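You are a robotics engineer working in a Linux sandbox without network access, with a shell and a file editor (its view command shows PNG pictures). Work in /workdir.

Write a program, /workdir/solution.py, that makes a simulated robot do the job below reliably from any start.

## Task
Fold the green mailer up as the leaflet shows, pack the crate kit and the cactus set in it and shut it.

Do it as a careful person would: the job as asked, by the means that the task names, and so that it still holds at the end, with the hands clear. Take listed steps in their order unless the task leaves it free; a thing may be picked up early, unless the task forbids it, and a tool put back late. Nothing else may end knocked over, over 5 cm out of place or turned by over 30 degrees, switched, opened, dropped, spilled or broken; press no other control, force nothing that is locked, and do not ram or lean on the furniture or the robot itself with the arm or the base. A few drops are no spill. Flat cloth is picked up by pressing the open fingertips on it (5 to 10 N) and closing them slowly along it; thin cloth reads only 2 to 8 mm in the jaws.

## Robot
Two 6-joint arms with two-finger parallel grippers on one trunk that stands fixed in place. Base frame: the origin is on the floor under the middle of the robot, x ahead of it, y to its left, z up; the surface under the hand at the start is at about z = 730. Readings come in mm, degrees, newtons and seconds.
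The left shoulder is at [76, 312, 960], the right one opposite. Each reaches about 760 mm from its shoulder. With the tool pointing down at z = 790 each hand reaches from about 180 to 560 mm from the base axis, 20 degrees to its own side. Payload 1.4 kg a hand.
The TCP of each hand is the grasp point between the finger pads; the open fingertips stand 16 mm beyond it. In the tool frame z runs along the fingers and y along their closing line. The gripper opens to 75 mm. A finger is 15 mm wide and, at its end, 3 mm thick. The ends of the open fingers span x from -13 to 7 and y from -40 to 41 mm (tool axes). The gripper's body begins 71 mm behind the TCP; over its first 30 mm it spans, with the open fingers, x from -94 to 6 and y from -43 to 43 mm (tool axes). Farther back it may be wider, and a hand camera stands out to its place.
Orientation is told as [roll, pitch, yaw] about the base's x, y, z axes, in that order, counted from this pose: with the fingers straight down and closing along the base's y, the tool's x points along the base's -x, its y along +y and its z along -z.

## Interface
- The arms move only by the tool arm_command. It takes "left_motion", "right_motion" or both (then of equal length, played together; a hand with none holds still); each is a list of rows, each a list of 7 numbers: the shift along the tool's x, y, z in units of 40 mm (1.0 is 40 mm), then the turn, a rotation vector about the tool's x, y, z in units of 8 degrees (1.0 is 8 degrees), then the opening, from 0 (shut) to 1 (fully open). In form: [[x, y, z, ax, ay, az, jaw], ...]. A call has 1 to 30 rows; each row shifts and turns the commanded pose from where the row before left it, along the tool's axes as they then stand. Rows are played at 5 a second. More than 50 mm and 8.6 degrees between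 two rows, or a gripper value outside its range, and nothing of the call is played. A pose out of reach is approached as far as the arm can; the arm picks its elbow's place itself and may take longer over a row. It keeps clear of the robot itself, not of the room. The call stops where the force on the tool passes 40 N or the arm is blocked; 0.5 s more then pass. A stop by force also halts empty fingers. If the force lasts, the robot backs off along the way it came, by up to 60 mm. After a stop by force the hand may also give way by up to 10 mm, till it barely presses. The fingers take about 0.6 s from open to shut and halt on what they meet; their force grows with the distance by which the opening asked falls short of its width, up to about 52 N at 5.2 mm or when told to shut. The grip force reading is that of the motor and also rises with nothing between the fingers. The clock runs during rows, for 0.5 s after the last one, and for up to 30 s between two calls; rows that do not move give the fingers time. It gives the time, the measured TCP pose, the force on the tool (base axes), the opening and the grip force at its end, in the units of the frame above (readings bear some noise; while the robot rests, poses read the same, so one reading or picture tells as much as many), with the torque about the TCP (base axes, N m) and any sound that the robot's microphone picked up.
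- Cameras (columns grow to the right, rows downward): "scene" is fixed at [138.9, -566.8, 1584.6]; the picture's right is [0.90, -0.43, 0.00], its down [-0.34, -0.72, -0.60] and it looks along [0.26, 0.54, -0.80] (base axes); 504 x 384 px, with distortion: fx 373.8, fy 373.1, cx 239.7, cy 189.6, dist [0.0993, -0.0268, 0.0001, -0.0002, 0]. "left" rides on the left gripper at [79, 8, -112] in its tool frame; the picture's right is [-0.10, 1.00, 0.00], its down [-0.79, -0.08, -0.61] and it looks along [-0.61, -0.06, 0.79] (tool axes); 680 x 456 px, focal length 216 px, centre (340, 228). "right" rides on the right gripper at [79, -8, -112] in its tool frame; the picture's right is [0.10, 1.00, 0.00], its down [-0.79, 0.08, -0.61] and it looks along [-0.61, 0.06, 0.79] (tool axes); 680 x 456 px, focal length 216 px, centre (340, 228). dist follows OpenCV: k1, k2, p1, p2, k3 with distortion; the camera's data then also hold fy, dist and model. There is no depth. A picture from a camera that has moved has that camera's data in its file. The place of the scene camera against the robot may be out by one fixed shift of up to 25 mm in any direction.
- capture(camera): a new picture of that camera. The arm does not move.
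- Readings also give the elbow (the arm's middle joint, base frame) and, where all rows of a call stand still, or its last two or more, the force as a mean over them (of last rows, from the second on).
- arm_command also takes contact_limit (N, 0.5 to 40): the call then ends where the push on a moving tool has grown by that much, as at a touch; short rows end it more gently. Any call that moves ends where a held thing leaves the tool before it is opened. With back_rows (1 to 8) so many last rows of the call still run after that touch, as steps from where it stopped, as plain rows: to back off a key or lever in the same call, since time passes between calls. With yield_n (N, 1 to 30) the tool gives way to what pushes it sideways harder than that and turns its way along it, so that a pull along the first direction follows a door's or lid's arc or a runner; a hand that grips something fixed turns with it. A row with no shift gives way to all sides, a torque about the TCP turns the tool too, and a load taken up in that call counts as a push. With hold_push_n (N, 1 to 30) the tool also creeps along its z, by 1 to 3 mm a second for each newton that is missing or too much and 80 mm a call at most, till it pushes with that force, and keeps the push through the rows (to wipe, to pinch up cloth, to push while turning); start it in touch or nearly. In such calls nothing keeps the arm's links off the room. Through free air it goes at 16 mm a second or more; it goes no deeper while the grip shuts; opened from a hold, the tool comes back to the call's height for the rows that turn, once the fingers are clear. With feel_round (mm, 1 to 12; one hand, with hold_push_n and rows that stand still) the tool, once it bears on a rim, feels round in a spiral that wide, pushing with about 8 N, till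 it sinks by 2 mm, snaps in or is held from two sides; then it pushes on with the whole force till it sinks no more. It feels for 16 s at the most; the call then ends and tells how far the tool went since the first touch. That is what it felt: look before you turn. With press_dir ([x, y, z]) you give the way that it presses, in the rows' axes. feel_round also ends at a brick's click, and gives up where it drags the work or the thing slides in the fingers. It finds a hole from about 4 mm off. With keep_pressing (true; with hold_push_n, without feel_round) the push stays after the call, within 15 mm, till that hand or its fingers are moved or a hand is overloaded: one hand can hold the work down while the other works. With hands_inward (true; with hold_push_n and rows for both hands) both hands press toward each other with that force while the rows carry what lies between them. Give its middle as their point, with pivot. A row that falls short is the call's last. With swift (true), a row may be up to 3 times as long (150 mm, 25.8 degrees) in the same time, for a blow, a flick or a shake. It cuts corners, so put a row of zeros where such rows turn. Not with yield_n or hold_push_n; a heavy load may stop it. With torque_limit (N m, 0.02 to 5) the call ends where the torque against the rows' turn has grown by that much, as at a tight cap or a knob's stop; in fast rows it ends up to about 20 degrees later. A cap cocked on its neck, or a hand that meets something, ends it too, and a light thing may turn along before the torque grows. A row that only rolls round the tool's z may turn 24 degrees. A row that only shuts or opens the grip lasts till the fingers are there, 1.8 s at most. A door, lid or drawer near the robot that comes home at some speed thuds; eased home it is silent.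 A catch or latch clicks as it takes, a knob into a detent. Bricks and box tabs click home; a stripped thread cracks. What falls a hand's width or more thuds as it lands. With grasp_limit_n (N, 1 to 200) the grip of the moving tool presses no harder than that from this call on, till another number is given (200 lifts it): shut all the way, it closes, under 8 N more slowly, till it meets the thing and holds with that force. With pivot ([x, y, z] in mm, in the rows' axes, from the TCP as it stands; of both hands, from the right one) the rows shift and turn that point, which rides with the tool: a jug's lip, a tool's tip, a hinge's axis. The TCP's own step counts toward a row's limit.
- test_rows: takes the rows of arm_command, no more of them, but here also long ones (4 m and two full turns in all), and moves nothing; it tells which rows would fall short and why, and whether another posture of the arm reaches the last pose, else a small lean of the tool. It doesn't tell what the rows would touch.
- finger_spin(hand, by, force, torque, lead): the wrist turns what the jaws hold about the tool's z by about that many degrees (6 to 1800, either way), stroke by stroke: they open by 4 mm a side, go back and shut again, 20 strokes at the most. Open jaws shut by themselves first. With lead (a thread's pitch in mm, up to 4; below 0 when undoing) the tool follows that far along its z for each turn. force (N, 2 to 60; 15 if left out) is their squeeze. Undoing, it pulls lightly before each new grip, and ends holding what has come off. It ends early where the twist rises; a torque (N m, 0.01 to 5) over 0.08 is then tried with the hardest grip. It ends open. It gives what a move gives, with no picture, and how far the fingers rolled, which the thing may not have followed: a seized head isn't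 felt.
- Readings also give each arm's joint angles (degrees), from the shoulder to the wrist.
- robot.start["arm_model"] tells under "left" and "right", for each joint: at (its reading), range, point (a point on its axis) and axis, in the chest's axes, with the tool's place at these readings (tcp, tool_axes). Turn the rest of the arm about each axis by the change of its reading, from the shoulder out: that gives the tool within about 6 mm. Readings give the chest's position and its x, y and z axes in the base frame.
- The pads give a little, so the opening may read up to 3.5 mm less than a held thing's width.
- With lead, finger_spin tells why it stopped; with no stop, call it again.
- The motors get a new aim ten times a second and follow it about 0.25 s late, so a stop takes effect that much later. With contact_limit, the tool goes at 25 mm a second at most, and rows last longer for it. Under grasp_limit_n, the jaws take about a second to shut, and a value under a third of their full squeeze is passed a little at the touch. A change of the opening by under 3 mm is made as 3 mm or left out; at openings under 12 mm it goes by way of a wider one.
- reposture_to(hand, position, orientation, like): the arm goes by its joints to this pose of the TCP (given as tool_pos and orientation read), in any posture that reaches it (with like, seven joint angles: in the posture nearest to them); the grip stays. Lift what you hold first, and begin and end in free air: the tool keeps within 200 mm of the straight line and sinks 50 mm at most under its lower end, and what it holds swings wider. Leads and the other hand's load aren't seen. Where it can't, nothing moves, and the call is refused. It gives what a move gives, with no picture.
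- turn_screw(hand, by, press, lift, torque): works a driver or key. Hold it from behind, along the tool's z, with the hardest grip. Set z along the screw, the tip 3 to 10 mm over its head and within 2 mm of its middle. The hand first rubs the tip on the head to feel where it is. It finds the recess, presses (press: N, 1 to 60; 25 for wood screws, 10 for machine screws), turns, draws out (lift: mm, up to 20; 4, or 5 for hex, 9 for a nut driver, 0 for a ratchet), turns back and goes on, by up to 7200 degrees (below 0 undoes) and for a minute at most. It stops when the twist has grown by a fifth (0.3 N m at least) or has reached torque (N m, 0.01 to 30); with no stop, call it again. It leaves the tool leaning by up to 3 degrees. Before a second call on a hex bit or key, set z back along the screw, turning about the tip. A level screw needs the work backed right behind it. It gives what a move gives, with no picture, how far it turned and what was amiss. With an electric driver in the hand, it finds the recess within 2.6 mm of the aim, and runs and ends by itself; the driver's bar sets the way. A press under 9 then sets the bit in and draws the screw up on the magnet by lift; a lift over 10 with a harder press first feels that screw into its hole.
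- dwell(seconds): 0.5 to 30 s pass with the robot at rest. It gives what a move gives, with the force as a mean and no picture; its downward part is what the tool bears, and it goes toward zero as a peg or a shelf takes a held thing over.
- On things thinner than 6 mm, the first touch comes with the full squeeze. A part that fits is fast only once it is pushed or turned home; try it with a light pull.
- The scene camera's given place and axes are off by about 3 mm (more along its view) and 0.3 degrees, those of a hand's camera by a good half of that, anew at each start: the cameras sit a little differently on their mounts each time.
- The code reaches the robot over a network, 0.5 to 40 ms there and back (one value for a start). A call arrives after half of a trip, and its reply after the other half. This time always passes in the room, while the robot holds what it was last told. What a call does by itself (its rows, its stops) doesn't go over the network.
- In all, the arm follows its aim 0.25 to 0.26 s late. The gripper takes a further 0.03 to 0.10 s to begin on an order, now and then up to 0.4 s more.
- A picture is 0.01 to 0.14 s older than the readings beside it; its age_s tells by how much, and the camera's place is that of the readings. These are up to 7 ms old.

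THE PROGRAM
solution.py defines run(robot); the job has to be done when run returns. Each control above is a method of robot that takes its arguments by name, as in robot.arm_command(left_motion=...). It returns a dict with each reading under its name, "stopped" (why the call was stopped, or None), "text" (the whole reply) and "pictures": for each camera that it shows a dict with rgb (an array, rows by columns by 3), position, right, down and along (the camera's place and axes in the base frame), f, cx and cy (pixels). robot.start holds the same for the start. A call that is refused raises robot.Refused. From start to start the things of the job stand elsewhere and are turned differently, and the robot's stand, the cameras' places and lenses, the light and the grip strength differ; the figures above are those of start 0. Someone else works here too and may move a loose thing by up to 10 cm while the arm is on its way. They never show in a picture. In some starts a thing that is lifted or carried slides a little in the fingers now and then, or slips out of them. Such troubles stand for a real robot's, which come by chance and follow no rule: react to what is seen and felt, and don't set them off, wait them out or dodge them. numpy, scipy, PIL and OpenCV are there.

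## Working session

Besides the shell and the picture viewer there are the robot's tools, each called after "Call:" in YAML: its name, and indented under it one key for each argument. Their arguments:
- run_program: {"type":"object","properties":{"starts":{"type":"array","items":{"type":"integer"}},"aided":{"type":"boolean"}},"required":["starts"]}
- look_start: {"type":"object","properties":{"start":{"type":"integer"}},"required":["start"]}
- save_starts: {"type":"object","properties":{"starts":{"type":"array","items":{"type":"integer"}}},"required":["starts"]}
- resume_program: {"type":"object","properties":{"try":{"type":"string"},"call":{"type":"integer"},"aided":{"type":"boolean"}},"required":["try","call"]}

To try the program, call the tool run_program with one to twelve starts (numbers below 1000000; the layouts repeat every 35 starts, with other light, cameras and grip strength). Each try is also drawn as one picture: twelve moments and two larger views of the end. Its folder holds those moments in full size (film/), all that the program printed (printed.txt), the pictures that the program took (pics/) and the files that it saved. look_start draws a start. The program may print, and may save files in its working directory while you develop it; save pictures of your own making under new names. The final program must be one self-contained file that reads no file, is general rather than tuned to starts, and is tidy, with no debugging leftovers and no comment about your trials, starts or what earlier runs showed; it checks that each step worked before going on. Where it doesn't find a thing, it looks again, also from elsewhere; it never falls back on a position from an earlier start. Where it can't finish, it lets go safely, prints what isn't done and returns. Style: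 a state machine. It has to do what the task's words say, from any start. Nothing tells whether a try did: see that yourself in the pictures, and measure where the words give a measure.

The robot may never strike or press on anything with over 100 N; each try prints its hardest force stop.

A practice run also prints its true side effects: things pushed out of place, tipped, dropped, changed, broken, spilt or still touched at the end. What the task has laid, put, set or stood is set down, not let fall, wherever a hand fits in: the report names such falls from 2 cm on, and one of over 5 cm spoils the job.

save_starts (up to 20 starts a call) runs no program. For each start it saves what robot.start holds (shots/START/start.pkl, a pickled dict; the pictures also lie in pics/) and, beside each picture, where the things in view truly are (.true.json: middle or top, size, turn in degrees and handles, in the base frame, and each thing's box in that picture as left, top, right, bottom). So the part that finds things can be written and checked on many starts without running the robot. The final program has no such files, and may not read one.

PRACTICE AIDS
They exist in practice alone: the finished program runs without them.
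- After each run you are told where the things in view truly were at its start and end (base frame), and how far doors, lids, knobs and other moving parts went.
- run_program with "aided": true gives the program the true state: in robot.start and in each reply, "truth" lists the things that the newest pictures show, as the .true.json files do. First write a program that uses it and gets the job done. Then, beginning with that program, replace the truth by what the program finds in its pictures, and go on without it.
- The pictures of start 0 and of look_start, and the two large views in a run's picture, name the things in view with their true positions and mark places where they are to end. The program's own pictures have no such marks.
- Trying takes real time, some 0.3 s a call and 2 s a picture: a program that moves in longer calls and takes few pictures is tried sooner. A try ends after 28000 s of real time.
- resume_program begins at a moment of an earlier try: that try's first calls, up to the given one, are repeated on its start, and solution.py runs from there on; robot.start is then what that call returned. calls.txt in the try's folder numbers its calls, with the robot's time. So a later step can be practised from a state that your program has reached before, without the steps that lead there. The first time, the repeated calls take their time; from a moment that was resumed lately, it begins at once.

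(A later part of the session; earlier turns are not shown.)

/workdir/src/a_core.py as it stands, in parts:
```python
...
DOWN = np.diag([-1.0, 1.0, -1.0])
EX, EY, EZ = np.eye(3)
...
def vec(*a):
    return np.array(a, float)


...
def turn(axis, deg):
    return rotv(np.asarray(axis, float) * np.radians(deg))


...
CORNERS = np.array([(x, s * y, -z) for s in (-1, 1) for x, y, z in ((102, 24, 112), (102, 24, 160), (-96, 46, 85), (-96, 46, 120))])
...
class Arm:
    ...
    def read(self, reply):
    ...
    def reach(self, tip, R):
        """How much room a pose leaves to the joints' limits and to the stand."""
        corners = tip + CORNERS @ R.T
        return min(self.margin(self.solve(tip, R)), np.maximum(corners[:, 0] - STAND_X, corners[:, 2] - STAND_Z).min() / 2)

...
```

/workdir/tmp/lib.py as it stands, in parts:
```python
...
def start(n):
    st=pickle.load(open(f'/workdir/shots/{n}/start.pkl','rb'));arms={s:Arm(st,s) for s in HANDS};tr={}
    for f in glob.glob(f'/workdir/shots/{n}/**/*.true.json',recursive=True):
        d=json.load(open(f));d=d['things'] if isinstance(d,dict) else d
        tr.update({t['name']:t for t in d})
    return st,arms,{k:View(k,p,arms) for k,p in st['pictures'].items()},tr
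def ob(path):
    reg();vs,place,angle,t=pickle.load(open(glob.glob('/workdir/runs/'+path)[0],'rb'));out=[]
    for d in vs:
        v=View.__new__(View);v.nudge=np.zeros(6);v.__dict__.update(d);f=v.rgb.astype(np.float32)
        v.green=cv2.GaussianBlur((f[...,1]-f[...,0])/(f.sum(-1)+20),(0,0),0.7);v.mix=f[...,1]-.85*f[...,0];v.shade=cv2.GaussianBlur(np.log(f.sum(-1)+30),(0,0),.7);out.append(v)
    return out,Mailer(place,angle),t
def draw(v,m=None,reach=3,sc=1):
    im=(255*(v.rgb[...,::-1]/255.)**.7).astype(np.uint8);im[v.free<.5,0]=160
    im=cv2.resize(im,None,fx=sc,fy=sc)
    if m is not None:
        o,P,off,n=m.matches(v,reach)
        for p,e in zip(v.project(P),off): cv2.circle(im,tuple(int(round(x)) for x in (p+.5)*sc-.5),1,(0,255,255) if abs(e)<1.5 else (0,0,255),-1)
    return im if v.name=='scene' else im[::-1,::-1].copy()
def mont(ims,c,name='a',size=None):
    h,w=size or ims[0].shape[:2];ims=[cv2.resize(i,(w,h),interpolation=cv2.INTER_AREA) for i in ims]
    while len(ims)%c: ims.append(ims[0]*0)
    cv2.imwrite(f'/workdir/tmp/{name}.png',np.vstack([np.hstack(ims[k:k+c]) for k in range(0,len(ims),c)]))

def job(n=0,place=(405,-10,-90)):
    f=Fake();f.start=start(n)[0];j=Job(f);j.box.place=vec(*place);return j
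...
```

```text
truly, parts that move: green mailer left front ear turns from 90 (shut) to 0 (open) degrees: -0 at the start, -9.1 to -0 on the way, -0.7 at the end; green mailer left inner wall turns from 90 (shut) to 0 (open) degrees: -0 at the start, -0 to 0.1 on the way, 0.1 at the end; green mailer left wall top turns from 90 (shut) to 0 (open) degrees: -0 at the start, -0 to 0.4 on the way, 0.1 at the end; green mailer left outer wall turns from 90 (shut) to 0 (open) degrees: -0 at the start, -0 to 1.3 on the way, 0.4 at the end; green mailer right inner wall turns from 90 (shut) to 0 (open) degrees: -0 at the start, -0 to -0 on the way, -0 at the end; green mailer right lid wing turns from 90 (shut) to 0 (open) degrees: 0 at the start, 0 to 0.3 on the way, 0.1 at the end; green mailer left back ear turns from 90 (shut) to 0 (open) degrees: 0 at the start, 0 to 0.5 on the way, 0.5 at the end; green mailer front wall turns from 90 (shut) to 0 (open) degrees: 0 at the start, 0 to 139.1 on the way, 69.4 at the end

start 160: the program ran to its end; ended at 1452 s after 720 calls; force stops 2, the hardest at 40 N; side effects: none; picture: runs/082_start160/film.png
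truly, at the start (base frame, mm): green mailer middle [442.0, 99.0, 731.0], turned -106.0 degrees; crate kit middle [644.0, 243.0, 738.0], turned 33.0 degrees; green mailer inside top [446.0, 97.0, 733.0], turned -106.0 degrees; cactus set middle [553.0, -125.0, 738.0], turned -32.0 degrees; stair tread middle [371.0, -570.0, 772.0], turned -180.0 degrees; stair tread middle [468.0, -570.0, 772.0], turned -180.0 degrees; glazed roof panel middle [218.0, -560.0, 738.0], turned 180.0 degrees; stair tread middle [371.0, -662.0, 772.0], turned -180.0 degrees; newel post middle [570.0, -542.0, 769.0], turned 180.0 degrees; stair tread middle [468.0, -662.0, 772.0], turned -180.0 degrees; pole sleeve middle [620.0, -542.0, 763.0], turned 180.0 degrees; tiled stair base middle [620.0, -675.0, 839.0], turned 180.0 degrees; green mailer left inner wall middle [492.0, 268.0, 731.0], turned to -0.0 degrees (shut 90.0, open 0.0); green mailer left front ear middle [398.0, 217.0, 731.0], turned to -0.0 degrees (shut 90.0, open 0.0)
truly, at the end (base frame, mm): crate kit middle [527.0, 216.0, 738.0], turned 30.0 degrees; stair tread middle [371.0, -570.0, 772.0], turned -180.0 degrees; glazed roof panel middle [218.0, -560.0, 738.0], turned 180.0 degrees; stair tread middle [468.0, -570.0, 772.0], turned -180.0 degrees; stair tread middle [371.0, -662.0, 772.0], turned -180.0 degrees; green mailer right wall top middle [417.0, -54.0, 790.0], turned to 78.4 degrees (shut 90.0, open 0.0); newel post middle [570.0, -542.0, 769.0], turned 180.0 degrees; green mailer left wall top middle [406.0, 106.0, 790.0], turned to 80.5 degrees (shut 90.0, open 0.0); green mailer right outer wall middle [417.0, -57.0, 761.0], turned to 89.6 degrees (shut 90.0, open 0.0); green mailer left outer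 wall middle [406.0, 110.0, 761.0], turned to 89.6 degrees (shut 90.0, open 0.0); green mailer right inner wall middle [417.0, -50.0, 763.0], turned to 100.7 degrees (shut 90.0, open 0.0); green mailer left inner wall middle [406.0, 103.0, 762.0], turned to 98.7 degrees (shut 90.0, open 0.0); green mailer left lid wing middle [408.0, 98.0, 766.0], turned to 91.7 degrees (shut 90.0, open 0.0); stair tread middle [468.0, -662.0, 772.0], turned -180.0 degrees; pole sleeve middle [620.0, -542.0, 763.0], turned 180.0 degrees; green mailer front wall middle [363.0, 23.0, 760.0], turned to 89.1 degrees (shut 90.0, open 0.0)
truly, parts that move: green mailer left inner wall turns from 90 (shut) to 0 (open) degrees: -0 at the start, -0 to 118 on the way, 98.7 at the end; green mailer left front ear turns from 90 (shut) to 0 (open) degrees: -0 at the start, -12.2 to 142.1 on the way, 89.4 at the end; green mailer left wall top turns from 90 (shut) to 0 (open) degrees: -0 at the start, -0 to 98.1 on the way, 80.5 at the end; green mailer left outer wall turns from 90 (shut) to 0 (open) degrees: -0 at the start, -0 to 90.4 on the way, 89.6 at the end; green mailer front wall turns from 90 (shut) to 0 (open) degrees: 0 at the start, 0 to 140.6 on the way, 89.1 at the end; green mailer right inner wall turns from 90 (shut) to 0 (open) degrees: -0 at the start, -0 to 119 on the way, 100.7 at the end; green mailer left back ear turns from 90 (shut) to 0 (open) degrees: 0 at the start, -6.6 to 160.3 on the way, 89.4 at the end; green mailer back wall turns from 90 (shut) to 0 (open) degrees: -0 at the start, -0.2 to 139.1 on the way, 91.3 at the end

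start 153: the program ran to its end; ended at 1640 s after 798 calls; force stops 0; side effects: order kit on the floor; picture: runs/082_start153/film.png
truly, at the start (base frame, mm): green mailer middle [400.0, -78.0, 731.0], turned 134.0 degrees; crate kit middle [519.0, 83.0, 738.0], turned -59.0 degrees; green mailer inside top [397.0, -81.0, 733.0], turned 134.0 degrees; cactus set middle [518.0, -307.0, 738.0], turned 137.0 degrees; stair tread middle [318.0, -670.0, 772.0], turned -180.0 degrees; stair tread middle [221.0, -670.0, 772.0], turned -180.0 degrees; newel post middle [420.0, -642.0, 769.0], turned 180.0 degrees; pole sleeve middle [470.0, -642.0, 763.0], turned 180.0 degrees; stair tread middle [318.0, -762.0, 772.0], turned -180.0 degrees; stair tread middle [221.0, -762.0, 772.0], turned -180.0 degrees; glazed roof panel middle [68.0, -660.0, 738.0], turned 180.0 degrees; tiled stair base middle [470.0, -775.0, 839.0], turned 180.0 degrees; green mailer left lid wing middle [354.0, -252.0, 731.0], turned to 0.0 degrees (shut 90.0, open 0.0); green mailer tuck flap middle [237.0, -235.0, 731.0], turned to -0.0 degrees (shut 90.0, open 0.0); stair tread middle [618.0, -664.0, 772.0], turned 0.0 degrees; green mailer lid middle [289.0, -185.0, 731.0], turned to -0.0 degrees (shut 90.0, open 0.0)
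truly, at the end (base frame, mm): green mailer middle [466.0, 69.0, 731.0], turned -120.0 degrees; green mailer inside top [469.0, 67.0, 733.0], turned -120.0 degrees; cactus set middle [469.0, 70.0, 741.0], turned -124.0 degrees; newel post middle [420.0, -642.0, 769.0], turned 180.0 degrees; green mailer tuck flap middle [420.0, 94.0, 843.0], turned to 43.8 degrees (shut 90.0, open 0.0); stair tread middle [318.0, -670.0, 772.0], turned -180.0 degrees; stair tread middle [221.0, -670.0, 772.0], turned -180.0 degrees; green mailer left front ear middle [482.0, 152.0, 759.0], turned to 89.4 degrees (shut 90.0, open 0.0); pole sleeve middle [470.0, -642.0, 763.0], turned 180.0 degrees; green mailer left lid wing middle [499.0, 131.0, 801.0], turned to 92.3 degrees (shut 90.0, open 0.0); green mailer left wall top middle [505.0, 138.0, 790.0], turned to 83.3 degrees (shut 90.0, open 0.0); green mailer front wall middle [424.0, 93.0, 760.0], turned to 90.4 degrees (shut 90.0, open 0.0); green mailer left outer wall middle [507.0, 141.0, 761.0], turned to 89.6 degrees (shut 90.0, open 0.0); green mailer left inner wall middle [504.0, 135.0, 762.0], turned to 96.0 degrees (shut 90.0, open 0.0); green mailer lid middle [475.0, 63.0, 818.0], turned to 52.4 degrees (shut 90.0, open 0.0); glazed roof panel middle [68.0, -660.0, 738.0], turned 180.0 degrees
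truly, parts that move: green mailer left lid wing turns from 90 (shut) to 0 (open) degrees: 0 at the start, -2 to 154.6 on the way, 92.3 at the end; green mailer tuck flap turns from 90 (shut) to 0 (open) degrees: -0 at the start, -0.5 to 96.1 on the way, 43.8 at the end; green mailer lid turns from 90 (shut) to 0 (open) degrees: -0 at the start, -1.6 to 86 on the way, 52.4 at the end; green mailer left back ear turns from 90 (shut) to 0 (open) degrees: 0 at the start, -6.5 to 172 on the way, 89.4 at the end; green mailer back wall turns from 90 (shut) to 0 (open) degrees: -0 at the start, -0.3 to 139 on the way, 90.6 at the end; green mailer right lid wing turns from 90 (shut) to 0 (open) degrees: 0 at the start, 0 to 156.8 on the way, 93.3 at the end; green mailer left outer wall turns from 90 (shut) to 0 (open) degrees: -0 at the start, -0.1 to 90.4 on the way, 89.6 at the end; green mailer left wall top turns from 90 (shut) to 0 (open) degrees: -0 at the start, -0.1 to 98.5 on the way, 83.3 at the end

start 149: the program ran to its end; ended at 902 s after 456 calls; force stops 1, the hardest at 42 N; side effects: none; picture: runs/082_start149/film.png
truly, at the start (base frame, mm): green mailer middle [449.0, -135.0, 731.0], turned -58.0 degrees; crate kit middle [593.0, 117.0, 738.0], turned -174.0 degrees; green mailer inside top [453.0, -132.0, 733.0], turned -58.0 degrees; cactus set middle [641.0, -234.0, 738.0], turned -157.0 degrees; green mailer front wall middle [384.0, -175.0, 731.0], turned to 0.0 degrees (shut 90.0, open 0.0); green mailer right front ear middle [438.0, -260.0, 731.0], turned to -0.0 degrees (shut 90.0, open 0.0); green mailer left front ear middle [332.0, -89.0, 731.0], turned to -0.0 degrees (shut 90.0, open 0.0); green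 mailer right outer wall middle [509.0, -230.0, 731.0], turned to -0.0 degrees (shut 90.0, open 0.0); green mailer right wall top middle [526.0, -258.0, 731.0], turned to -0.0 degrees (shut 90.0, open 0.0); green mailer left outer wall middle [390.0, -39.0, 731.0], turned to -0.0 degrees (shut 90.0, open 0.0); green mailer right inner wall middle [542.0, -285.0, 731.0], turned to -0.0 degrees (shut 90.0, open 0.0); green mailer left wall top middle [373.0, -11.0, 731.0], turned to -0.0 degrees (shut 90.0, open 0.0); green mailer back wall middle [515.0, -94.0, 731.0], turned to -0.0 degrees (shut 90.0, open 0.0); green mailer right back ear middle [567.0, -180.0, 731.0], turned to 0.0 degrees (shut 90.0, open 0.0); green mailer left inner wall middle [357.0, 15.0, 731.0], turned to -0.0 degrees (shut 90.0, open 0.0); green mailer left back ear middle [461.0, -9.0, 731.0], turned to 0.0 degrees (shut 90.0, open 0.0)
truly, at the end (base frame, mm): green mailer middle [466.0, 18.0, 731.0], turned -121.0 degrees; crate kit middle [580.0, 164.0, 738.0], turned -167.0 degrees; green mailer inside top [470.0, 16.0, 733.0], turned -121.0 degrees; cactus set middle [641.0, -234.0, 738.0], turned -157.0 degrees; stair tread middle [321.0, -670.0, 772.0], turned -180.0 degrees; green mailer right lid wing middle [456.0, -84.0, 836.0], turned to 7.5 degrees (shut 90.0, open 0.0); glazed roof panel middle [168.0, -660.0, 738.0], turned 180.0 degrees; stair tread middle [418.0, -670.0, 772.0], turned -180.0 degrees; green mailer right wall top middle [425.0, -51.0, 790.0], turned to 79.5 degrees (shut 90.0, open 0.0); newel post middle [520.0, -642.0, 769.0], turned 180.0 degrees; green mailer left front ear middle [483.0, 101.0, 759.0], turned to 89.4 degrees (shut 90.0, open 0.0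); green mailer right outer wall middle [424.0, -54.0, 761.0], turned to 89.6 degrees (shut 90.0, open 0.0); green mailer right inner wall middle [427.0, -48.0, 763.0], turned to 99.6 degrees (shut 90.0, open 0.0); green mailer left wall top middle [507.0, 87.0, 790.0], turned to 82.9 degrees (shut 90.0, open 0.0); green mailer front wall middle [424.0, 43.0, 760.0], turned to 89.2 degrees (shut 90.0, open 0.0); green mailer left outer wall middle [509.0, 90.0, 761.0], turned to 89.5 degrees (shut 90.0, open 0.0)
truly, parts that move: green mailer front wall turns from 90 (shut) to 0 (open) degrees: 0 at the start, 0 to 140.8 on the way, 89.2 at the end; green mailer right front ear turns from 90 (shut) to 0 (open) degrees: -0 at the start, -12.6 to 146.2 on the way, 89.4 at the end; green mailer left front ear turns from 90 (shut) to 0 (open) degrees: -0 at the start, -12.6 to 147.4 on the way, 89.4 at the end; green mailer right outer wall turns from 90 (shut) to 0 (open) degrees: -0 at the start, -6.1 to 90.3 on the way, 89.6 at the end; green mailer right wall top turns from 90 (shut) to 0 (open) degrees: -0 at the start, -2.1 to 88.6 on the way, 79.5 at the end; green mailer left outer wall turns from 90 (shut) to 0 (open) degrees: -0 at the start, -0 to 90.2 on the way, 89.5 at the end; green mailer right inner wall turns from 90 (shut) to 0 (open) degrees: -0 at the start, -1.5 to 117.4 on the way, 99.6 at the end; green mailer left wall top turns from 90 (shut) to 0 (open) degrees: -0 at the start, -0 to 98.1 on the way, 82.9 at the end
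```

```bash
cd /workdir && for d in runs/082_*; do echo "== $d"; grep -E "MISHAP|RETRY|GAVE|EXC" $d/log.txt | cut -c1-170 | awk '{k=$0; sub(/^CK r[0-9]+ /,"",k); sub(/ call.*/,"",k); if(k!=p && k!=pp) print; pp=p; p=k}' | head -24; done
```

```text
== runs/082_start142
MISHAP a move was cut short: stopped in row 17 (left hand): the force on the tool passed its limit at 40 N (the readings are from after the stop); the comman ['stow', 'ta
CK r351 RETRY a move was cut short: stopped in row 17 (left hand): the force on the tool passed its limit at 40 N (the readings are from after the stop); the commanded po
MISHAP the mailer is not in sight ['stow', 'put_in']
CK r385 RETRY the mailer is not in sight call 385 t 819 00:46 cpu 57
GAVE UP pack the crate kit
MISHAP the right hand cannot reach [ 677. -182.  770.] ['stow', 'take', 'pull_near']
CK r464 RETRY the right hand cannot reach [ 677. -182.  770.] call 464 t 955 00:49 cpu 79
MISHAP the right hand cannot reach [ 679. -181.  770.] ['stow', 'take', 'pull_near']
CK r480 RETRY the right hand cannot reach [ 679. -181.  770.] call 480 t 973 00:50 cpu 81
MISHAP the right hand cannot reach [ 677. -182.  770.] ['stow', 'take', 'pull_near']
CK r496 RETRY the right hand cannot reach [ 677. -182.  770.] call 496 t 991 00:50 cpu 82
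MISHAP the right hand cannot reach [ 681. -181.  770.] ['stow', 'take', 'pull_near']
CK r512 RETRY the right hand cannot reach [ 681. -181.  770.] call 512 t 1009 00:51 cpu 84
MISHAP the right hand cannot reach [ 678. -181.  770.] ['stow', 'take', 'pull_near']
CK r528 RETRY the right hand cannot reach [ 678. -181.  770.] call 528 t 1026 00:51 cpu 86
GAVE UP pack the cactus set
== runs/082_start144
MISHAP the mailer is not in sight ['stow', 'put_in']
CK r366 RETRY the mailer is not in sight call 366 t 814 00:46 cpu 57
MISHAP the fingers missed the front wall ['recentre', 'take_wall', 'check_grip']
CK r385 RETRY the fingers missed the front wall call 385 t 838 00:47 cpu 58
MISHAP the mailer is not in sight ['survey', 'look_around']
CK r398 RETRY the mailer is not in sight call 398 t 856 00:48 cpu 61
GAVE UP pack the crate kit
MISHAP the fingers missed the front wall ['recentre', 'take_wall', 'check_grip']
CK r437 RETRY the fingers missed the front wall call 437 t 916 00:49 cpu 69
MISHAP the mailer is not in sight ['survey', 'look_around']
CK r450 RETRY the mailer is not in sight call 450 t 934 00:50 cpu 72
GAVE UP pack the cactus set
MISHAP the fingers missed the front wall ['recentre', 'take_wall', 'check_grip']
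CK r503 RETRY the fingers missed the front wall call 503 t 1013 00:53 cpu 83
MISHAP the mailer is not in sight ['survey', 'look_around']
CK r516 RETRY the mailer is not in sight call 516 t 1052 00:54 cpu 108
GAVE UP fold the tuck
== runs/082_start149
MISHAP a move was cut short: stopped in row 5 (left hand): the force on the tool passed its limit at 42 N (the readings are from after the stop); the command ['fold_back'
CK r141 RETRY a move was cut short: stopped in row 5 (left hand): the force on the tool passed its limit at 42 N (the readings are from after the stop); the commanded pos
MISHAP the mailer is not in sight ['stow', 'put_in']
CK r397 RETRY the mailer is not in sight call 397 t 874 00:49 cpu 67
MISHAP the left hand cannot reach [542. 162. 820.] ['recentre', 'hover']
CK r402 RETRY the left hand cannot reach [542. 162. 820.] call 402 t 876 00:49 cpu 67
GAVE UP pack the crate kit
MISHAP the left hand cannot reach [542. 162. 820.] ['recentre', 'hover']
CK r419 RETRY the left hand cannot reach [542. 162. 820.] call 419 t 883 00:49 cpu 69
MISHAP the left hand cannot reach [542. 161. 820.] ['recentre', 'hover']
CK r424 RETRY the left hand cannot reach [542. 161. 820.] call 424 t 885 00:49 cpu 69
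MISHAP the left hand cannot reach [542. 162. 820.] ['recentre', 'hover']
CK r429 RETRY the left hand cannot reach [542. 162. 820.] call 429 t 887 00:49 cpu 69
MISHAP the left hand cannot reach [542. 161. 820.] ['recentre', 'hover']
CK r434 RETRY the left hand cannot reach [542. 161. 820.] call 434 t 889 00:49 cpu 70
GAVE UP pack the cactus set
MISHAP the left hand cannot reach [542. 161. 820.] ['recentre', 'hover']
CK r441 RETRY the left hand cannot reach [542. 161. 820.] call 441 t 893 00:50 cpu 70
GAVE UP fold the tuck
== runs/082_start150
MISHAP the left hand cannot reach [648. 166. 769.] ['stow', 'take', 'pull_near']
CK r331 RETRY the left hand cannot reach [648. 166. 769.] call 331 t 722 00:43 cpu 49
MISHAP the left hand cannot reach [611. 171. 850.] ['stow', 'take', 'seek']
CK r372 RETRY the left hand cannot reach [611. 171. 850.] call 372 t 780 00:45 cpu 54
MISHAP the left hand cannot reach [636. 163. 769.] ['stow', 'take', 'pull_near']
CK r394 RETRY the left hand cannot reach [636. 163. 769.] call 394 t 805 00:46 cpu 57
MISHAP the left hand cannot reach [634. 163. 769.] ['stow', 'take', 'pull_near']
CK r416 RETRY the left hand cannot reach [634. 163. 769.] call 416 t 830 00:46 cpu 61
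MISHAP the left hand cannot reach [633. 164. 769.] ['stow', 'take', 'pull_near']
CK r438 RETRY the left hand cannot reach [633. 164. 769.] call 438 t 856 00:47 cpu 64
GAVE UP pack the crate kit
MISHAP the right hand cannot reach [ 692. -315.  770.] ['stow', 'take', 'pull_near']
CK r451 RETRY the right hand cannot reach [ 692. -315.  770.] call 451 t 873 00:47 cpu 65
MISHAP the right hand cannot reach [ 692. -314.  770.] ['stow', 'take', 'pull_near']
CK r469 RETRY the right hand cannot reach [ 692. -314.  770.] call 469 t 892 00:48 cpu 67
== runs/082_start151
MISHAP the fingers missed the lid ['fold_back', 'raise_back', 'check_grip']
CK r163 RETRY the fingers missed the lid call 163 t 334 00:21 cpu 23
MISHAP the fingers missed the front wall ['raise_back', 'take_wall', 'check_grip']
CK r235 RETRY the fingers missed the front wall call 235 t 463 00:26 cpu 42
GAVE UP fold the back wall
== runs/082_start153
MISHAP the crate kit is not in the mailer ['stow']
CK r421 RETRY the crate kit is not in the mailer call 421 t 957 00:50 cpu 81
GAVE UP pack the crate kit
CK r742 RETRY the card does not stay folded call 742 t 1522 01:05 cpu 128
MISHAP the fingers missed the front wall ['recentre', 'take_wall', 'check_grip']
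CK r779 RETRY the fingers missed the front wall call 779 t 1612 01:08 cpu 135
GAVE UP shut the lid
== runs/082_start154
MISHAP the left camera's views of the blank do not agree ['find', 'calibrate']
CK r25 RETRY the left camera's views of the blank do not agree call 25 t 31 00:10 cpu 3
MISHAP the left hand cannot reach [684. 185. 770.] ['stow', 'take', 'pull_near']
CK r485 RETRY the left hand cannot reach [684. 185. 770.] call 485 t 1118 00:52 cpu 95
MISHAP the left hand cannot reach [687. 183. 770.] ['stow', 'take', 'pull_near']
CK r501 RETRY the left hand cannot reach [687. 183. 770.] call 501 t 1136 00:52 cpu 97
MISHAP the left hand cannot reach [684. 185. 770.] ['stow', 'take', 'pull_near']
CK r517 RETRY the left hand cannot reach [684. 185. 770.] call 517 t 1154 00:53 cpu 99
MISHAP the left hand cannot reach [684. 184. 770.] ['stow', 'take', 'pull_near']
CK r549 RETRY the left hand cannot reach [684. 184. 770.] call 549 t 1190 00:53 cpu 103
GAVE UP pack the crate kit
MISHAP the right hand cannot reach [ 671. -164.  770.] ['stow', 'take', 'pull_near']
CK r562 RETRY the right hand cannot reach [ 671. -164.  770.] call 562 t 1207 00:54 cpu 104
MISHAP the right hand cannot reach [ 672. -164.  770.] ['stow', 'take', 'pull_near']
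CK r578 RETRY the right hand cannot reach [ 672. -164.  770.] call 578 t 1225 00:54 cpu 106
MISHAP the right hand cannot reach [ 671. -165.  770.] ['stow', 'take', 'pull_near']
CK r594 RETRY the right hand cannot reach [ 671. -165.  770.] call 594 t 1243 00:54 cpu 107
MISHAP the right hand cannot reach [ 671. -164.  770.] ['stow', 'take', 'pull_near']
CK r626 RETRY the right hand cannot reach [ 671. -164.  770.] call 626 t 1279 00:55 cpu 110
GAVE UP pack the cactus set
== runs/082_start158
MISHAP the mailer is not in sight ['stow', 'put_in']
CK r349 RETRY the mailer is not in sight call 349 t 774 00:44 cpu 54
GAVE UP pack the crate kit
== runs/082_start160
MISHAP a move was cut short: stopped in row 9 (right hand): the force on the tool passed its limit at 40 N (the readings are from after the stop); the comman ['find', 'ca
CK r46 RETRY a move was cut short: stopped in row 9 (right hand): the force on the tool passed its limit at 40 N (the readings are from after the stop); the commanded pos
MISHAP the mailer is not in sight ['stow', 'put_in']
CK r421 RETRY the mailer is not in sight call 421 t 892 00:48 cpu 67
GAVE UP pack the crate kit
== runs/082_start167
MISHAP the left hand cannot reach [672.  92. 770.] ['stow', 'take', 'pull_near']
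CK r332 RETRY the left hand cannot reach [672.  92. 770.] call 332 t 739 00:43 cpu 57
MISHAP the left hand cannot reach [673.  92. 770.] ['stow', 'take', 'pull_near']
CK r368 RETRY the left hand cannot reach [673.  92. 770.] call 368 t 779 00:44 cpu 61
MISHAP the left hand cannot reach [672.  92. 770.] ['stow', 'take', 'pull_near']
CK r386 RETRY the left hand cannot reach [672.  92. 770.] call 386 t 798 00:45 cpu 63
GAVE UP pack the crate kit
MISHAP the right hand cannot reach [ 625. -285.  850.] ['stow', 'take', 'seek']
CK r434 RETRY the right hand cannot reach [ 625. -285.  850.] call 434 t 861 00:46 cpu 69
MISHAP the right hand cannot reach [ 661. -283.  769.] ['stow', 'take', 'pull_near']
CK r450 RETRY the right hand cannot reach [ 661. -283.  769.] call 450 t 878 00:47 cpu 71
MISHAP the right hand cannot reach [ 641. -284.  769.] ['stow', 'take', 'pull_near']
CK r476 RETRY the right hand cannot reach [ 641. -284.  769.] call 476 t 909 00:48 cpu 74
MISHAP the right hand cannot reach [ 667. -283.  769.] ['stow', 'take', 'pull_near']
CK r492 RETRY the right hand cannot reach [ 667. -283.  769.] call 492 t 926 00:48 cpu 76
MISHAP the right hand cannot reach [ 664. -283.  769.] ['stow', 'take', 'pull_near']
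CK r508 RETRY the right hand cannot reach [ 664. -283.  769.] call 508 t 944 00:48 cpu 78
GAVE UP pack the cactus set
== runs/082_start171
MISHAP a move was cut short: stopped in row 14 (left hand): the force on the tool passed its limit at 40 N (the readings are from after the stop); the comman ['stow', 'ta
CK r356 RETRY a move was cut short: stopped in row 14 (left hand): the force on the tool passed its limit at 40 N (the readings are from after the stop); the commanded po
MISHAP the crate kit is not in sight ['stow', 'take']
CK r389 RETRY the crate kit is not in sight call 389 t 822 00:46 cpu 58
MISHAP the crate kit cannot be picked up ['stow', 'take']
CK r433 RETRY the crate kit cannot be picked up call 433 t 912 00:48 cpu 67
MISHAP the crate kit is not in sight ['stow', 'take']
CK r474 RETRY the crate kit is not in sight call 474 t 987 00:50 cpu 79
MISHAP the crate kit cannot be picked up ['stow', 'take']
CK r518 RETRY the crate kit cannot be picked up call 518 t 1077 00:52 cpu 88
GAVE UP pack the crate kit
== runs/082_start172
MISHAP the mailer is not in sight ['stow', 'put_in']
CK r336 RETRY the mailer is not in sight call 336 t 750 00:44 cpu 58
MISHAP the mailer is not in sight ['survey']
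GAVE UP pack the crate kit
MISHAP the left hand cannot reach [ 505. -165.  820.] ['recentre', 'hover']
CK r461 RETRY the left hand cannot reach [ 505. -165.  820.] call 461 t 957 00:50 cpu 86
MISHAP the mailer is not in sight ['survey']
CK r473 RETRY the mailer is not in sight call 473 t 971 00:50 cpu 91
GAVE UP pack the cactus set
MISHAP the left hand cannot reach [ 507. -164.  820.] ['recentre', 'hover']
CK r511 RETRY the left hand cannot reach [ 507. -164.  820.] call 511 t 1012 00:52 cpu 107
MISHAP the left hand cannot reach [ 499. -167.  820.] ['recentre', 'hover']
CK r516 RETRY the left hand cannot reach [ 499. -167.  820.] call 516 t 1038 00:52 cpu 132
MISHAP the left hand cannot reach [ 499. -166.  820.] ['recentre', 'hover']
CK r521 RETRY the left hand cannot reach [ 499. -166.  820.] call 521 t 1065 00:53 cpu 157
MISHAP the left hand cannot reach [ 500. -165.  820.] ['recentre', 'hover']
CK r526 RETRY the left hand cannot reach [ 500. -165.  820.] call 526 t 1092 00:54 cpu 183
MISHAP the left hand cannot reach [ 500. -166.  820.] ['recentre', 'hover']
CK r536 RETRY the left hand cannot reach [ 500. -166.  820.] call 536 t 1145 00:56 cpu 233
GAVE UP fold the left wing
```

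```bash
cd /workdir && for s in 142 144 171; do echo "== $s"; awk '/CK s13/{f=1} f' runs/082_start$s/log.txt | head -26 | cut -c1-260; done; cat tmp/lib.py; cat tmp/v.py
```

```text
== 142
CK s13 pack the crate kit call 327 t 726 00:43 cpu 48
329 pack crat [0.85, 0.71] [614.8 238.5  76.6] [622.0, 243.0, 738.0] 77.00
331 pack crat [0.85, 0.71] [619.6 238.9  76.6] [622.0, 243.0, 738.0] 77.00
334 on top l:(244,205,1) e(1,-14,-19) F(0,4,6) g22 ::  |412,-1,-90
334 pulled l:(244,205,1) e(1,-14,-19) F(0,4,6) g22 ::  |412,-1,-90
337 pack crat [0.85, 0.71] [663.6 265.5  77.4] [671.0, 270.0, 738.0] 78.00
339 pack crat [0.86, 0.72] [667.3 265.3  77.3] [671.0, 270.0, 738.0] 78.00
341 on top l:(269,264,17) e(0,-3,-3) F(-1,4,8) g23 ::  |412,-1,-90
   # 342 ['stopped in row 17 (left hand): the force on the tool passed its limit at 40 N (the readings are from after the stop); the commanded pose is now the me']
MISHAP a move was cut short: stopped in row 17 (left hand): the force on the tool passed its limit at 40 N (the readings are from after the stop); the comman ['stow', 'take', 'pull_near']
CK r351 RETRY a move was cut short: stopped in row 17 (left hand): the force on the tool passed its limit at 40 N (the readings are from after the stop); the commanded pose is now the measured one call 351 t 764 00:44 cpu 51
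354 seen lrs 0.92 [407.3  -2.8 -90. ] Rt~84 Ri~96 ::  |412,-1,-90
356 pack crat [0.86, 0.72] [574.8 260.3  79.6] [581.0, 263.0, 738.0] 80.00
358 pack crat [0.85, 0.7] [578.7 260.1  79.4] [581.0, 263.0, 738.0] 80.00
363 on top l:(264,177,16) e(-0,-1,-4) F(0,-4,7) g22 ::  |412,-1,-90
364 pulled l:(252,120,15) e(2,8,-2) F(0,4,5) g22 :: F=89 |412,-1,-90
367 pack crat [0.81, 0.67] [531.1 249.5  79.9] [533.0, 253.0, 738.0] 80.00
372 gripped l:(254,124,8) e(2,-1,-1) F(-1,-0,1) g51 ::  |412,-1,-90
375 seen l 0.40 [407.3  -2.8 -90. ] lid~3 Rt~84 Ri~96 ::  |412,-1,-90
MISHAP the mailer is not in sight ['stow', 'put_in']
CK r385 RETRY the mailer is not in sight call 385 t 819 00:46 cpu 57
388 seen lrs 0.86 [414.3   1.6 -95.7] Rt~84 Ri~96 ::  |419,4,-95
390 pack crat [0.86, 0.72] [529.  248.3  79.6] [535.0, 251.0, 738.0] 80.00
392 pack crat [0.81, 0.67] [532.6 247.   79.9] [535.0, 251.0, 738.0] 80.00
394 gripped l:(256,93,6) e(0,-1,-1) F(-0,1,2) g51 ::  |419,4,-95
397 seen l 0.43 [414.3   1.6 -95.7] lid~3 Rt~84 Ri~96 ::  |419,4,-95
== 144
CK s13 pack the crate kit call 340 t 761 00:45 cpu 51
342 pack crat [0.85, 0.73] [646.8 159.3 128.7] [653.0, 164.0, 738.0] 130.00
344 pack crat [0.85, 0.73] [648.6 159.2 129. ] [653.0, 164.0, 738.0] 130.00
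346 on top l:(158,263,16) e(-1,-4,-5) F(-1,2,9) g22 :: F=89 |394,1,-88
347 pulled l:(165,132,17) e(2,0,-2) F(-0,3,5) g22 ::  |394,1,-88
350 pack crat [0.83, 0.7] [539.9 166.3 133.8] [542.0, 170.0, 738.0] 134.00
353 gripped l:(169,151,5) e(1,-2,-3) F(1,-1,1) g51 ::  |394,1,-88
356 seen l 0.43 [390.4  -3.5 -89.3] lid~11 ::  |394,1,-88
MISHAP the mailer is not in sight ['stow', 'put_in']
CK r366 RETRY the mailer is not in sight call 366 t 814 00:46 cpu 57
369 seen lrs 0.92 [ 425.6    4.4 -120.6]  ::  |428,10,-119
371 seen l 0.81 [ 423.6    5.3 -120.2]  ::  |428,10,-119
376 took l:(10,-35,42) e(-4,14,12) F(3,-3,6) g0 :: lid=36 Lw=-1 |312,-44,-139 tilt 12
MISHAP the fingers missed the front wall ['recentre', 'take_wall', 'check_grip']
CK r385 RETRY the fingers missed the front wall call 385 t 838 00:47 cpu 58
388 seen lrs 0.25 [ 423.6    5.3 -120.2] lid~11 :: lid=18 |318,-45,-134 tilt 41
MISHAP the mailer is not in sight ['survey', 'look_around']
CK r398 RETRY the mailer is not in sight call 398 t 856 00:48 cpu 61
401 seen lrs 0.25 [ 423.6    5.3 -120.2] lid~11 ::  |318,-45,-134 tilt 41
MISHAP the mailer is not in sight ['survey', 'look_around']
CK r411 RETRY the mailer is not in sight call 411 t 874 00:48 cpu 64
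414 seen lrs 0.24 [ 423.6    5.3 -120.2] lid~11 ::  |318,-45,-134 tilt 41
MISHAP the mailer is not in sight ['survey', 'look_around']
CK r424 RETRY the mailer is not in sight call 424 t 892 00:49 cpu 68
GAVE UP pack the crate kit
CK s14 pack the cactus set call 424 t 892 00:49 cpu 68
== 171
CK s13 pack the crate kit call 337 t 741 00:44 cpu 49
339 pack crat [0.83, 0.67] [626.3 292.4  92.6] [626.0, 297.0, 738.0] 90.00
341 pack crat [0.85, 0.71] [629.  294.4  89.1] [626.0, 297.0, 738.0] 90.00
346 on top l:(303,216,16) e(1,-4,-3) F(0,2,9) g22 ::  |406,2,-91
   # 347 ['stopped in row 14 (left hand): the force on the tool passed its limit at 40 N (the readings are from after the stop); the commanded pose is now the me']
MISHAP a move was cut short: stopped in row 14 (left hand): the force on the tool passed its limit at 40 N (the readings are from after the stop); the comman ['stow', 'take', 'pull_near']
CK r356 RETRY a move was cut short: stopped in row 14 (left hand): the force on the tool passed its limit at 40 N (the readings are from after the stop); the commanded pose is now the measured one call 356 t 769 00:45 cpu 51
359 seen lrs 0.90 [406.8  -0.5 -91.5] Rt~84 ::  |406,2,-91
361 pack crat [0.7, 0.58] [545.  286.1 270.2] [532.0, 288.0, 756.0] 91.00
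363 pack crat [0.13, -0.23] [545.  286.1 270.2] [532.0, 288.0, 756.0] 91.00
365 pack crat [0.71, 0.59] [546.5 286.2 270.2] [532.0, 288.0, 756.0] 91.00
367 pack crat [0.28, 0.17] [546.5 286.2 270.2] [532.0, 288.0, 756.0] 91.00
369 pack crat [0.7, 0.58] [546.5 286.2 270.2] [532.0, 288.0, 756.0] 91.00
371 pack crat [0.51, 0.5] [546.5 286.2 270.2] [532.0, 288.0, 756.0] 91.00
373 pack crat [0.66, 0.57] [546.5 286.2 270.2] [532.0, 288.0, 756.0] 91.00
375 pack crat [0.56, 0.55] [546.5 286.2 270.2] [532.0, 288.0, 756.0] 91.00
379 pack crat [0.45, 0.36] [546.5 286.2 270.2] [532.0, 288.0, 756.0] 91.00
381 pack crat [0.51, 0.48] [546.5 286.2 270.2] [532.0, 288.0, 756.0] 91.00
383 pack crat [0.25, 0.17] [546.5 286.2 270.2] [532.0, 288.0, 756.0] 91.00
385 pack crat [0.54, 0.42] [546.5 286.2 270.2] [532.0, 288.0, 756.0] 91.00
MISHAP the crate kit is not in sight ['stow', 'take']
CK r389 RETRY the crate kit is not in sight call 389 t 822 00:46 cpu 58
392 seen lrs 0.90 [406.9  -0.5 -91.5] Rt~84 Ri~96 ::  |406,2,-91
394 pack crat [0.71, 0.59] [545.4 286.2 270.4] [532.0, 288.0, 756.0] 91.00
396 pack crat [0.13, -0.06] [545.4 286.2 270.4] [532.0, 288.0, 756.0] 91.00
398 pack crat [0.71, 0.58] [545.6 285.5 270. ] [532.0, 288.0, 756.0] 91.00
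import sys,types,glob
exec(open('/workdir/solution.py').read().split('@guard')[0])
exec(open('/workdir/src/dry_dev.py').read())
class Fake:
    start={};Refused=Exception
def start(n):
    st=pickle.load(open(f'/workdir/shots/{n}/start.pkl','rb'));arms={s:Arm(st,s) for s in HANDS};tr={}
    for f in glob.glob(f'/workdir/shots/{n}/**/*.true.json',recursive=True):
        d=json.load(open(f));d=d['things'] if isinstance(d,dict) else d
        tr.update({t['name']:t for t in d})
    return st,arms,{k:View(k,p,arms) for k,p in st['pictures'].items()},tr
def ob(path):
    reg();vs,place,angle,t=pickle.load(open(glob.glob('/workdir/runs/'+path)[0],'rb'));out=[]
    for d in vs:
        v=View.__new__(View);v.nudge=np.zeros(6);v.__dict__.update(d);f=v.rgb.astype(np.float32)
        v.green=cv2.GaussianBlur((f[...,1]-f[...,0])/(f.sum(-1)+20),(0,0),0.7);v.mix=f[...,1]-.85*f[...,0];v.shade=cv2.GaussianBlur(np.log(f.sum(-1)+30),(0,0),.7);out.append(v)
    return out,Mailer(place,angle),t
def draw(v,m=None,reach=3,sc=1):
    im=(255*(v.rgb[...,::-1]/255.)**.7).astype(np.uint8);im[v.free<.5,0]=160
    im=cv2.resize(im,None,fx=sc,fy=sc)
    if m is not None:
        o,P,off,n=m.matches(v,reach)
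        for p,e in zip(v.project(P),off): cv2.circle(im,tuple(int(round(x)) for x in (p+.5)*sc-.5),1,(0,255,255) if abs(e)<1.5 else (0,0,255),-1)
    return im if v.name=='scene' else im[::-1,::-1].copy()
def mont(ims,c,name='a',size=None):
    h,w=size or ims[0].shape[:2];ims=[cv2.resize(i,(w,h),interpolation=cv2.INTER_AREA) for i in ims]
    while len(ims)%c: ims.append(ims[0]*0)
    cv2.imwrite(f'/workdir/tmp/{name}.png',np.vstack([np.hstack(ims[k:k+c]) for k in range(0,len(ims),c)]))

def job(n=0,place=(405,-10,-90)):
    f=Fake();f.start=start(n)[0];j=Job(f);j.box.place=vec(*place);return j
def rch(h,spot,R):
    w=h.to(vec(*spot),R);return round(h.arm.reach(w.tip,w.R))
exec(open('/workdir/tmp/lib.py').read())
ims=[]
for p in sys.argv[1:]:
    vs,m,t=ob(p);m.angle.update(t);m.fit(vs,(),10)
    for v in vs:
        im=draw(v,m,3,2);uv=v.project(m.at(0,0,40))*2
        if v.name!='scene': uv=np.array(im.shape[1::-1])-uv
        k=int(2*v.f[0]*190/np.linalg.norm(v.p-m.at(0,0,40)));ims.append(cv2.getRectSubPix(im,(2*k,2*k),tuple(map(float,uv))))
mont(ims,min(3,len(ims)),size=(500,500))
```

```bash
cd /workdir && ls runs/082_start142/ob_3[5-9]* runs/082_start144/ob_35* && cat > tmp/w.py <<'EOF'
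exec(open('/workdir/tmp/lib.py').read())
ims=[]
for p in sys.argv[1:]:
    vs,m,t=ob(p)
    for v in vs: ims.append(draw(v,m,3,1))
mont(ims,min(2,len(ims)),size=(456,680))
EOF
python3 tmp/w.py 082_start142/ob_375.pkl 082_start144/ob_356.pkl 082_start142/ob_331.pkl 082_start142/ob_339.pkl
```

```text
runs/082_start142/ob_354.pkl
runs/082_start142/ob_356.pkl
runs/082_start142/ob_358.pkl
runs/082_start142/ob_367.pkl
runs/082_start142/ob_375.pkl
runs/082_start142/ob_388.pkl
runs/082_start142/ob_390.pkl
runs/082_start142/ob_392.pkl
runs/082_start142/ob_397.pkl
runs/082_start144/ob_350.pkl
runs/082_start144/ob_356.pkl
```

View /workdir/tmp/a.png

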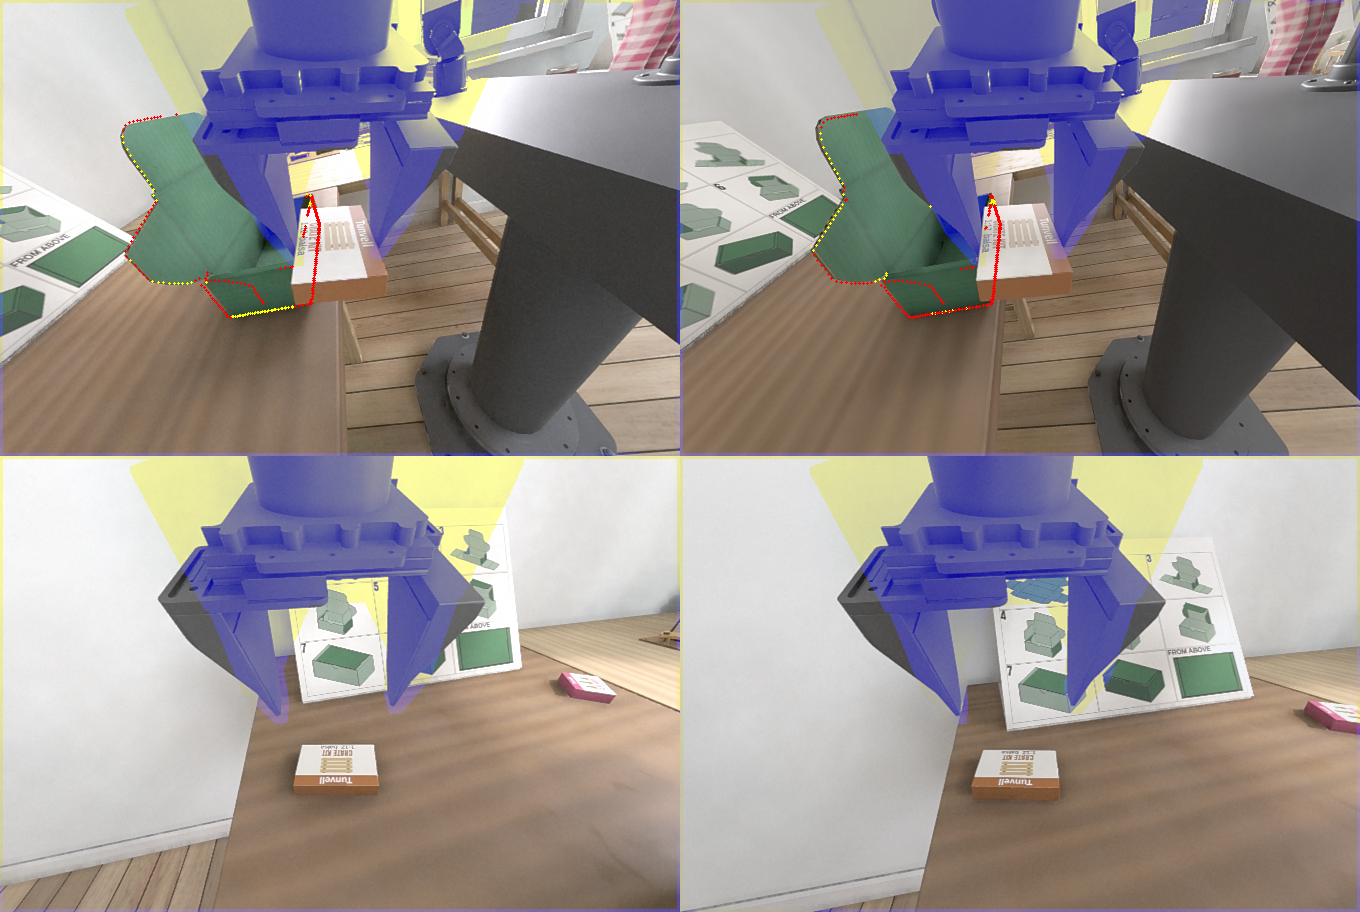

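```bash
cd /workdir && cat > tmp/r1.py <<'EOF'
exec(open('/workdir/tmp/lib.py').read())
j=job(0);a=j.left.arm
print(a.points,a.limits)
for spin in (0,-45,-90):
  for z in (736,750,775):
    row=[]
    for pitch in range(10,75,5):
        R=turn(EY,-pitch)@turn(EZ,spin)@DOWN
        rs=[r for r in range(300,800,5) if a.reach(vec(a.points[0][0]+r,a.points[0][1],z),R)>4]
        low=min((CORNERS@R.T)[:,2])
        row.append(f"{pitch}:{rs[0] if rs else 0}-{rs[-1] if rs else 0}({low:.0f})")
    print(spin,z,' '.join(row))
import glob
out=[]
for n in range(35):
    st,arms,v,tr=start(n)
    for k,s in (('crate kit','left'),('cactus set','right')):
        if k in tr:
            c=tr[k]['centre'];p=arms[s].points[0];out.append((round(np.hypot(c[0]-p[0],c[1]-p[1])),n,k[:3],c[:2],tr[k]['yaw']))
print(sorted(out)[::-1][:30])
EOF
python3 tmp/r1.py
```

```text
[[  60.2  300.   919. ]
 [  76.   312.3  959.9]
 [ 166.6  383.1 1197.5]
 [ 364.8  538.  1178.1]
 [ 395.8  562.2 1104.1]
 [ 364.4  538.1 1068.8]] [[-148.  173.]
 [ -88.  118.]
 [   2.  175.]
 [ -88.   88.]
 [   2.  178.]
 [-118.  118.]]
0 736 10:300-535(93) 15:300-555(82) 20:300-580(70) 25:300-600(58) 30:310-625(46) 35:315-645(33) 40:320-665(20) 45:325-685(7) 50:330-700(-6) 55:330-715(-19) 60:360-730(-32) 65:410-740(-45) 70:460-750(-58)
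0 750 10:300-530(93) 15:300-555(82) 20:300-580(70) 25:300-600(58) 30:310-625(46) 35:315-645(33) 40:320-665(20) 45:325-685(7) 50:330-700(-6) 55:330-720(-19) 60:345-730(-32) 65:400-745(-45) 70:450-755(-58)
0 775 10:300-530(93) 15:300-550(82) 20:300-575(70) 25:300-600(58) 30:310-620(46) 35:315-640(33) 40:320-665(20) 45:325-685(7) 50:330-700(-6) 55:330-720(-19) 60:330-735(-32) 65:370-745(-45) 70:425-755(-58)
-45 736 10:300-545(90) 15:300-570(85) 20:300-590(75) 25:300-610(64) 30:300-635(52) 35:305-655(41) 40:310-675(29) 45:315-690(16) 50:320-710(4) 55:325-720(-9) 60:375-735(-21) 65:425-745(-33) 70:470-750(-45)
-45 750 10:300-545(90) 15:300-565(85) 20:300-590(75) 25:300-610(64) 30:300-635(52) 35:305-655(41) 40:310-675(29) 45:315-690(16) 50:320-710(4) 55:320-725(-9) 60:360-735(-21) 65:415-745(-33) 70:460-755(-45)
-45 775 10:300-540(90) 15:300-565(85) 20:300-585(75) 25:300-610(64) 30:300-630(52) 35:305-655(41) 40:310-675(29) 45:315-690(16) 50:320-710(4) 55:320-725(-9) 60:330-740(-21) 65:385-750(-33) 70:440-760(-45)
-90 736 10:300-575(76) 15:300-600(70) 20:300-620(64) 25:300-640(58) 30:300-660(51) 35:300-680(43) 40:300-695(36) 45:300-710(28) 50:320-725(19) 55:365-735(11) 60:410-745(3) 65:455-750(-6) 70:500-755(-14)
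-90 750 10:300-575(76) 15:300-595(70) 20:300-620(64) 25:300-640(58) 30:300-660(51) 35:300-680(43) 40:300-695(36) 45:300-710(28) 50:305-725(19) 55:350-740(11) 60:400-750(3) 65:445-755(-6) 70:490-760(-14)
-90 775 10:300-570(76) 15:300-595(70) 20:300-615(64) 25:300-640(58) 30:300-660(51) 35:300-680(43) 40:300-695(36) 45:300-715(28) 50:315-730(19) 55:325-740(11) 60:375-750(3) 65:425-760(-6) 70:475-765(-14)
[(665, 31, 'cac', [695.0, -102.0], 46.0), (650, 27, 'cra', [679.0, 102.0], -72.0), (637, 2, 'cac', [684.0, -174.0], -35.0), (624, 10, 'cac', [683.0, -336.0], -42.0), (620, 14, 'cac', [659.0, -141.0], 91.0), (614, 14, 'cra', [666.0, 205.0], -74.0), (610, 4, 'cac', [657.0, -172.0], 145.0), (608, 10, 'cra', [647.0, 142.0], -100.0), (608, 4, 'cra', [653.0, 164.0], 130.0), (607, 27, 'cac', [666.0, -272.0], 115.0), (605, 32, 'cac', [657.0, -204.0], -27.0), (604, 33, 'cra', [612.0, 54.0], 92.0), (602, 8, 'cra', [632.0, 112.0], -25.0), (599, 23, 'cra', [615.0, 75.0], -151.0), (591, 18, 'cac', [637.0, -172.0], 64.0), (587, 20, 'cra', [644.0, 243.0], 33.0), (585, 9, 'cac', [641.0, -234.0], -157.0), (582, 3, 'cac', [638.0, -236.0], 127.0), (581, 25, 'cra', [629.0, 183.0], 130.0), (578, 12, 'cra', [637.0, 270.0], -64.0), (571, 3, 'cra', [608.0, 138.0], 19.0), (568, 28, 'cra', [595.0, 110.0], 3.0), (566, 31, 'cra', [626.0, 297.0], 90.0), (565, 8, 'cac', [614.0, -187.0], -83.0), (565, 2, 'cra', [622.0, 243.0], 77.0), (564, 9, 'cra', [593.0, 117.0], -174.0), (562, 24, 'cra', [576.0, 78.0], 38.0), (552, 34, 'cac', [582.0, -120.0], -104.0), (548, 28, 'cac', [608.0, -281.0], -20.0), (547, 32, 'cra', [604.0, 239.0], -54.0)]
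```

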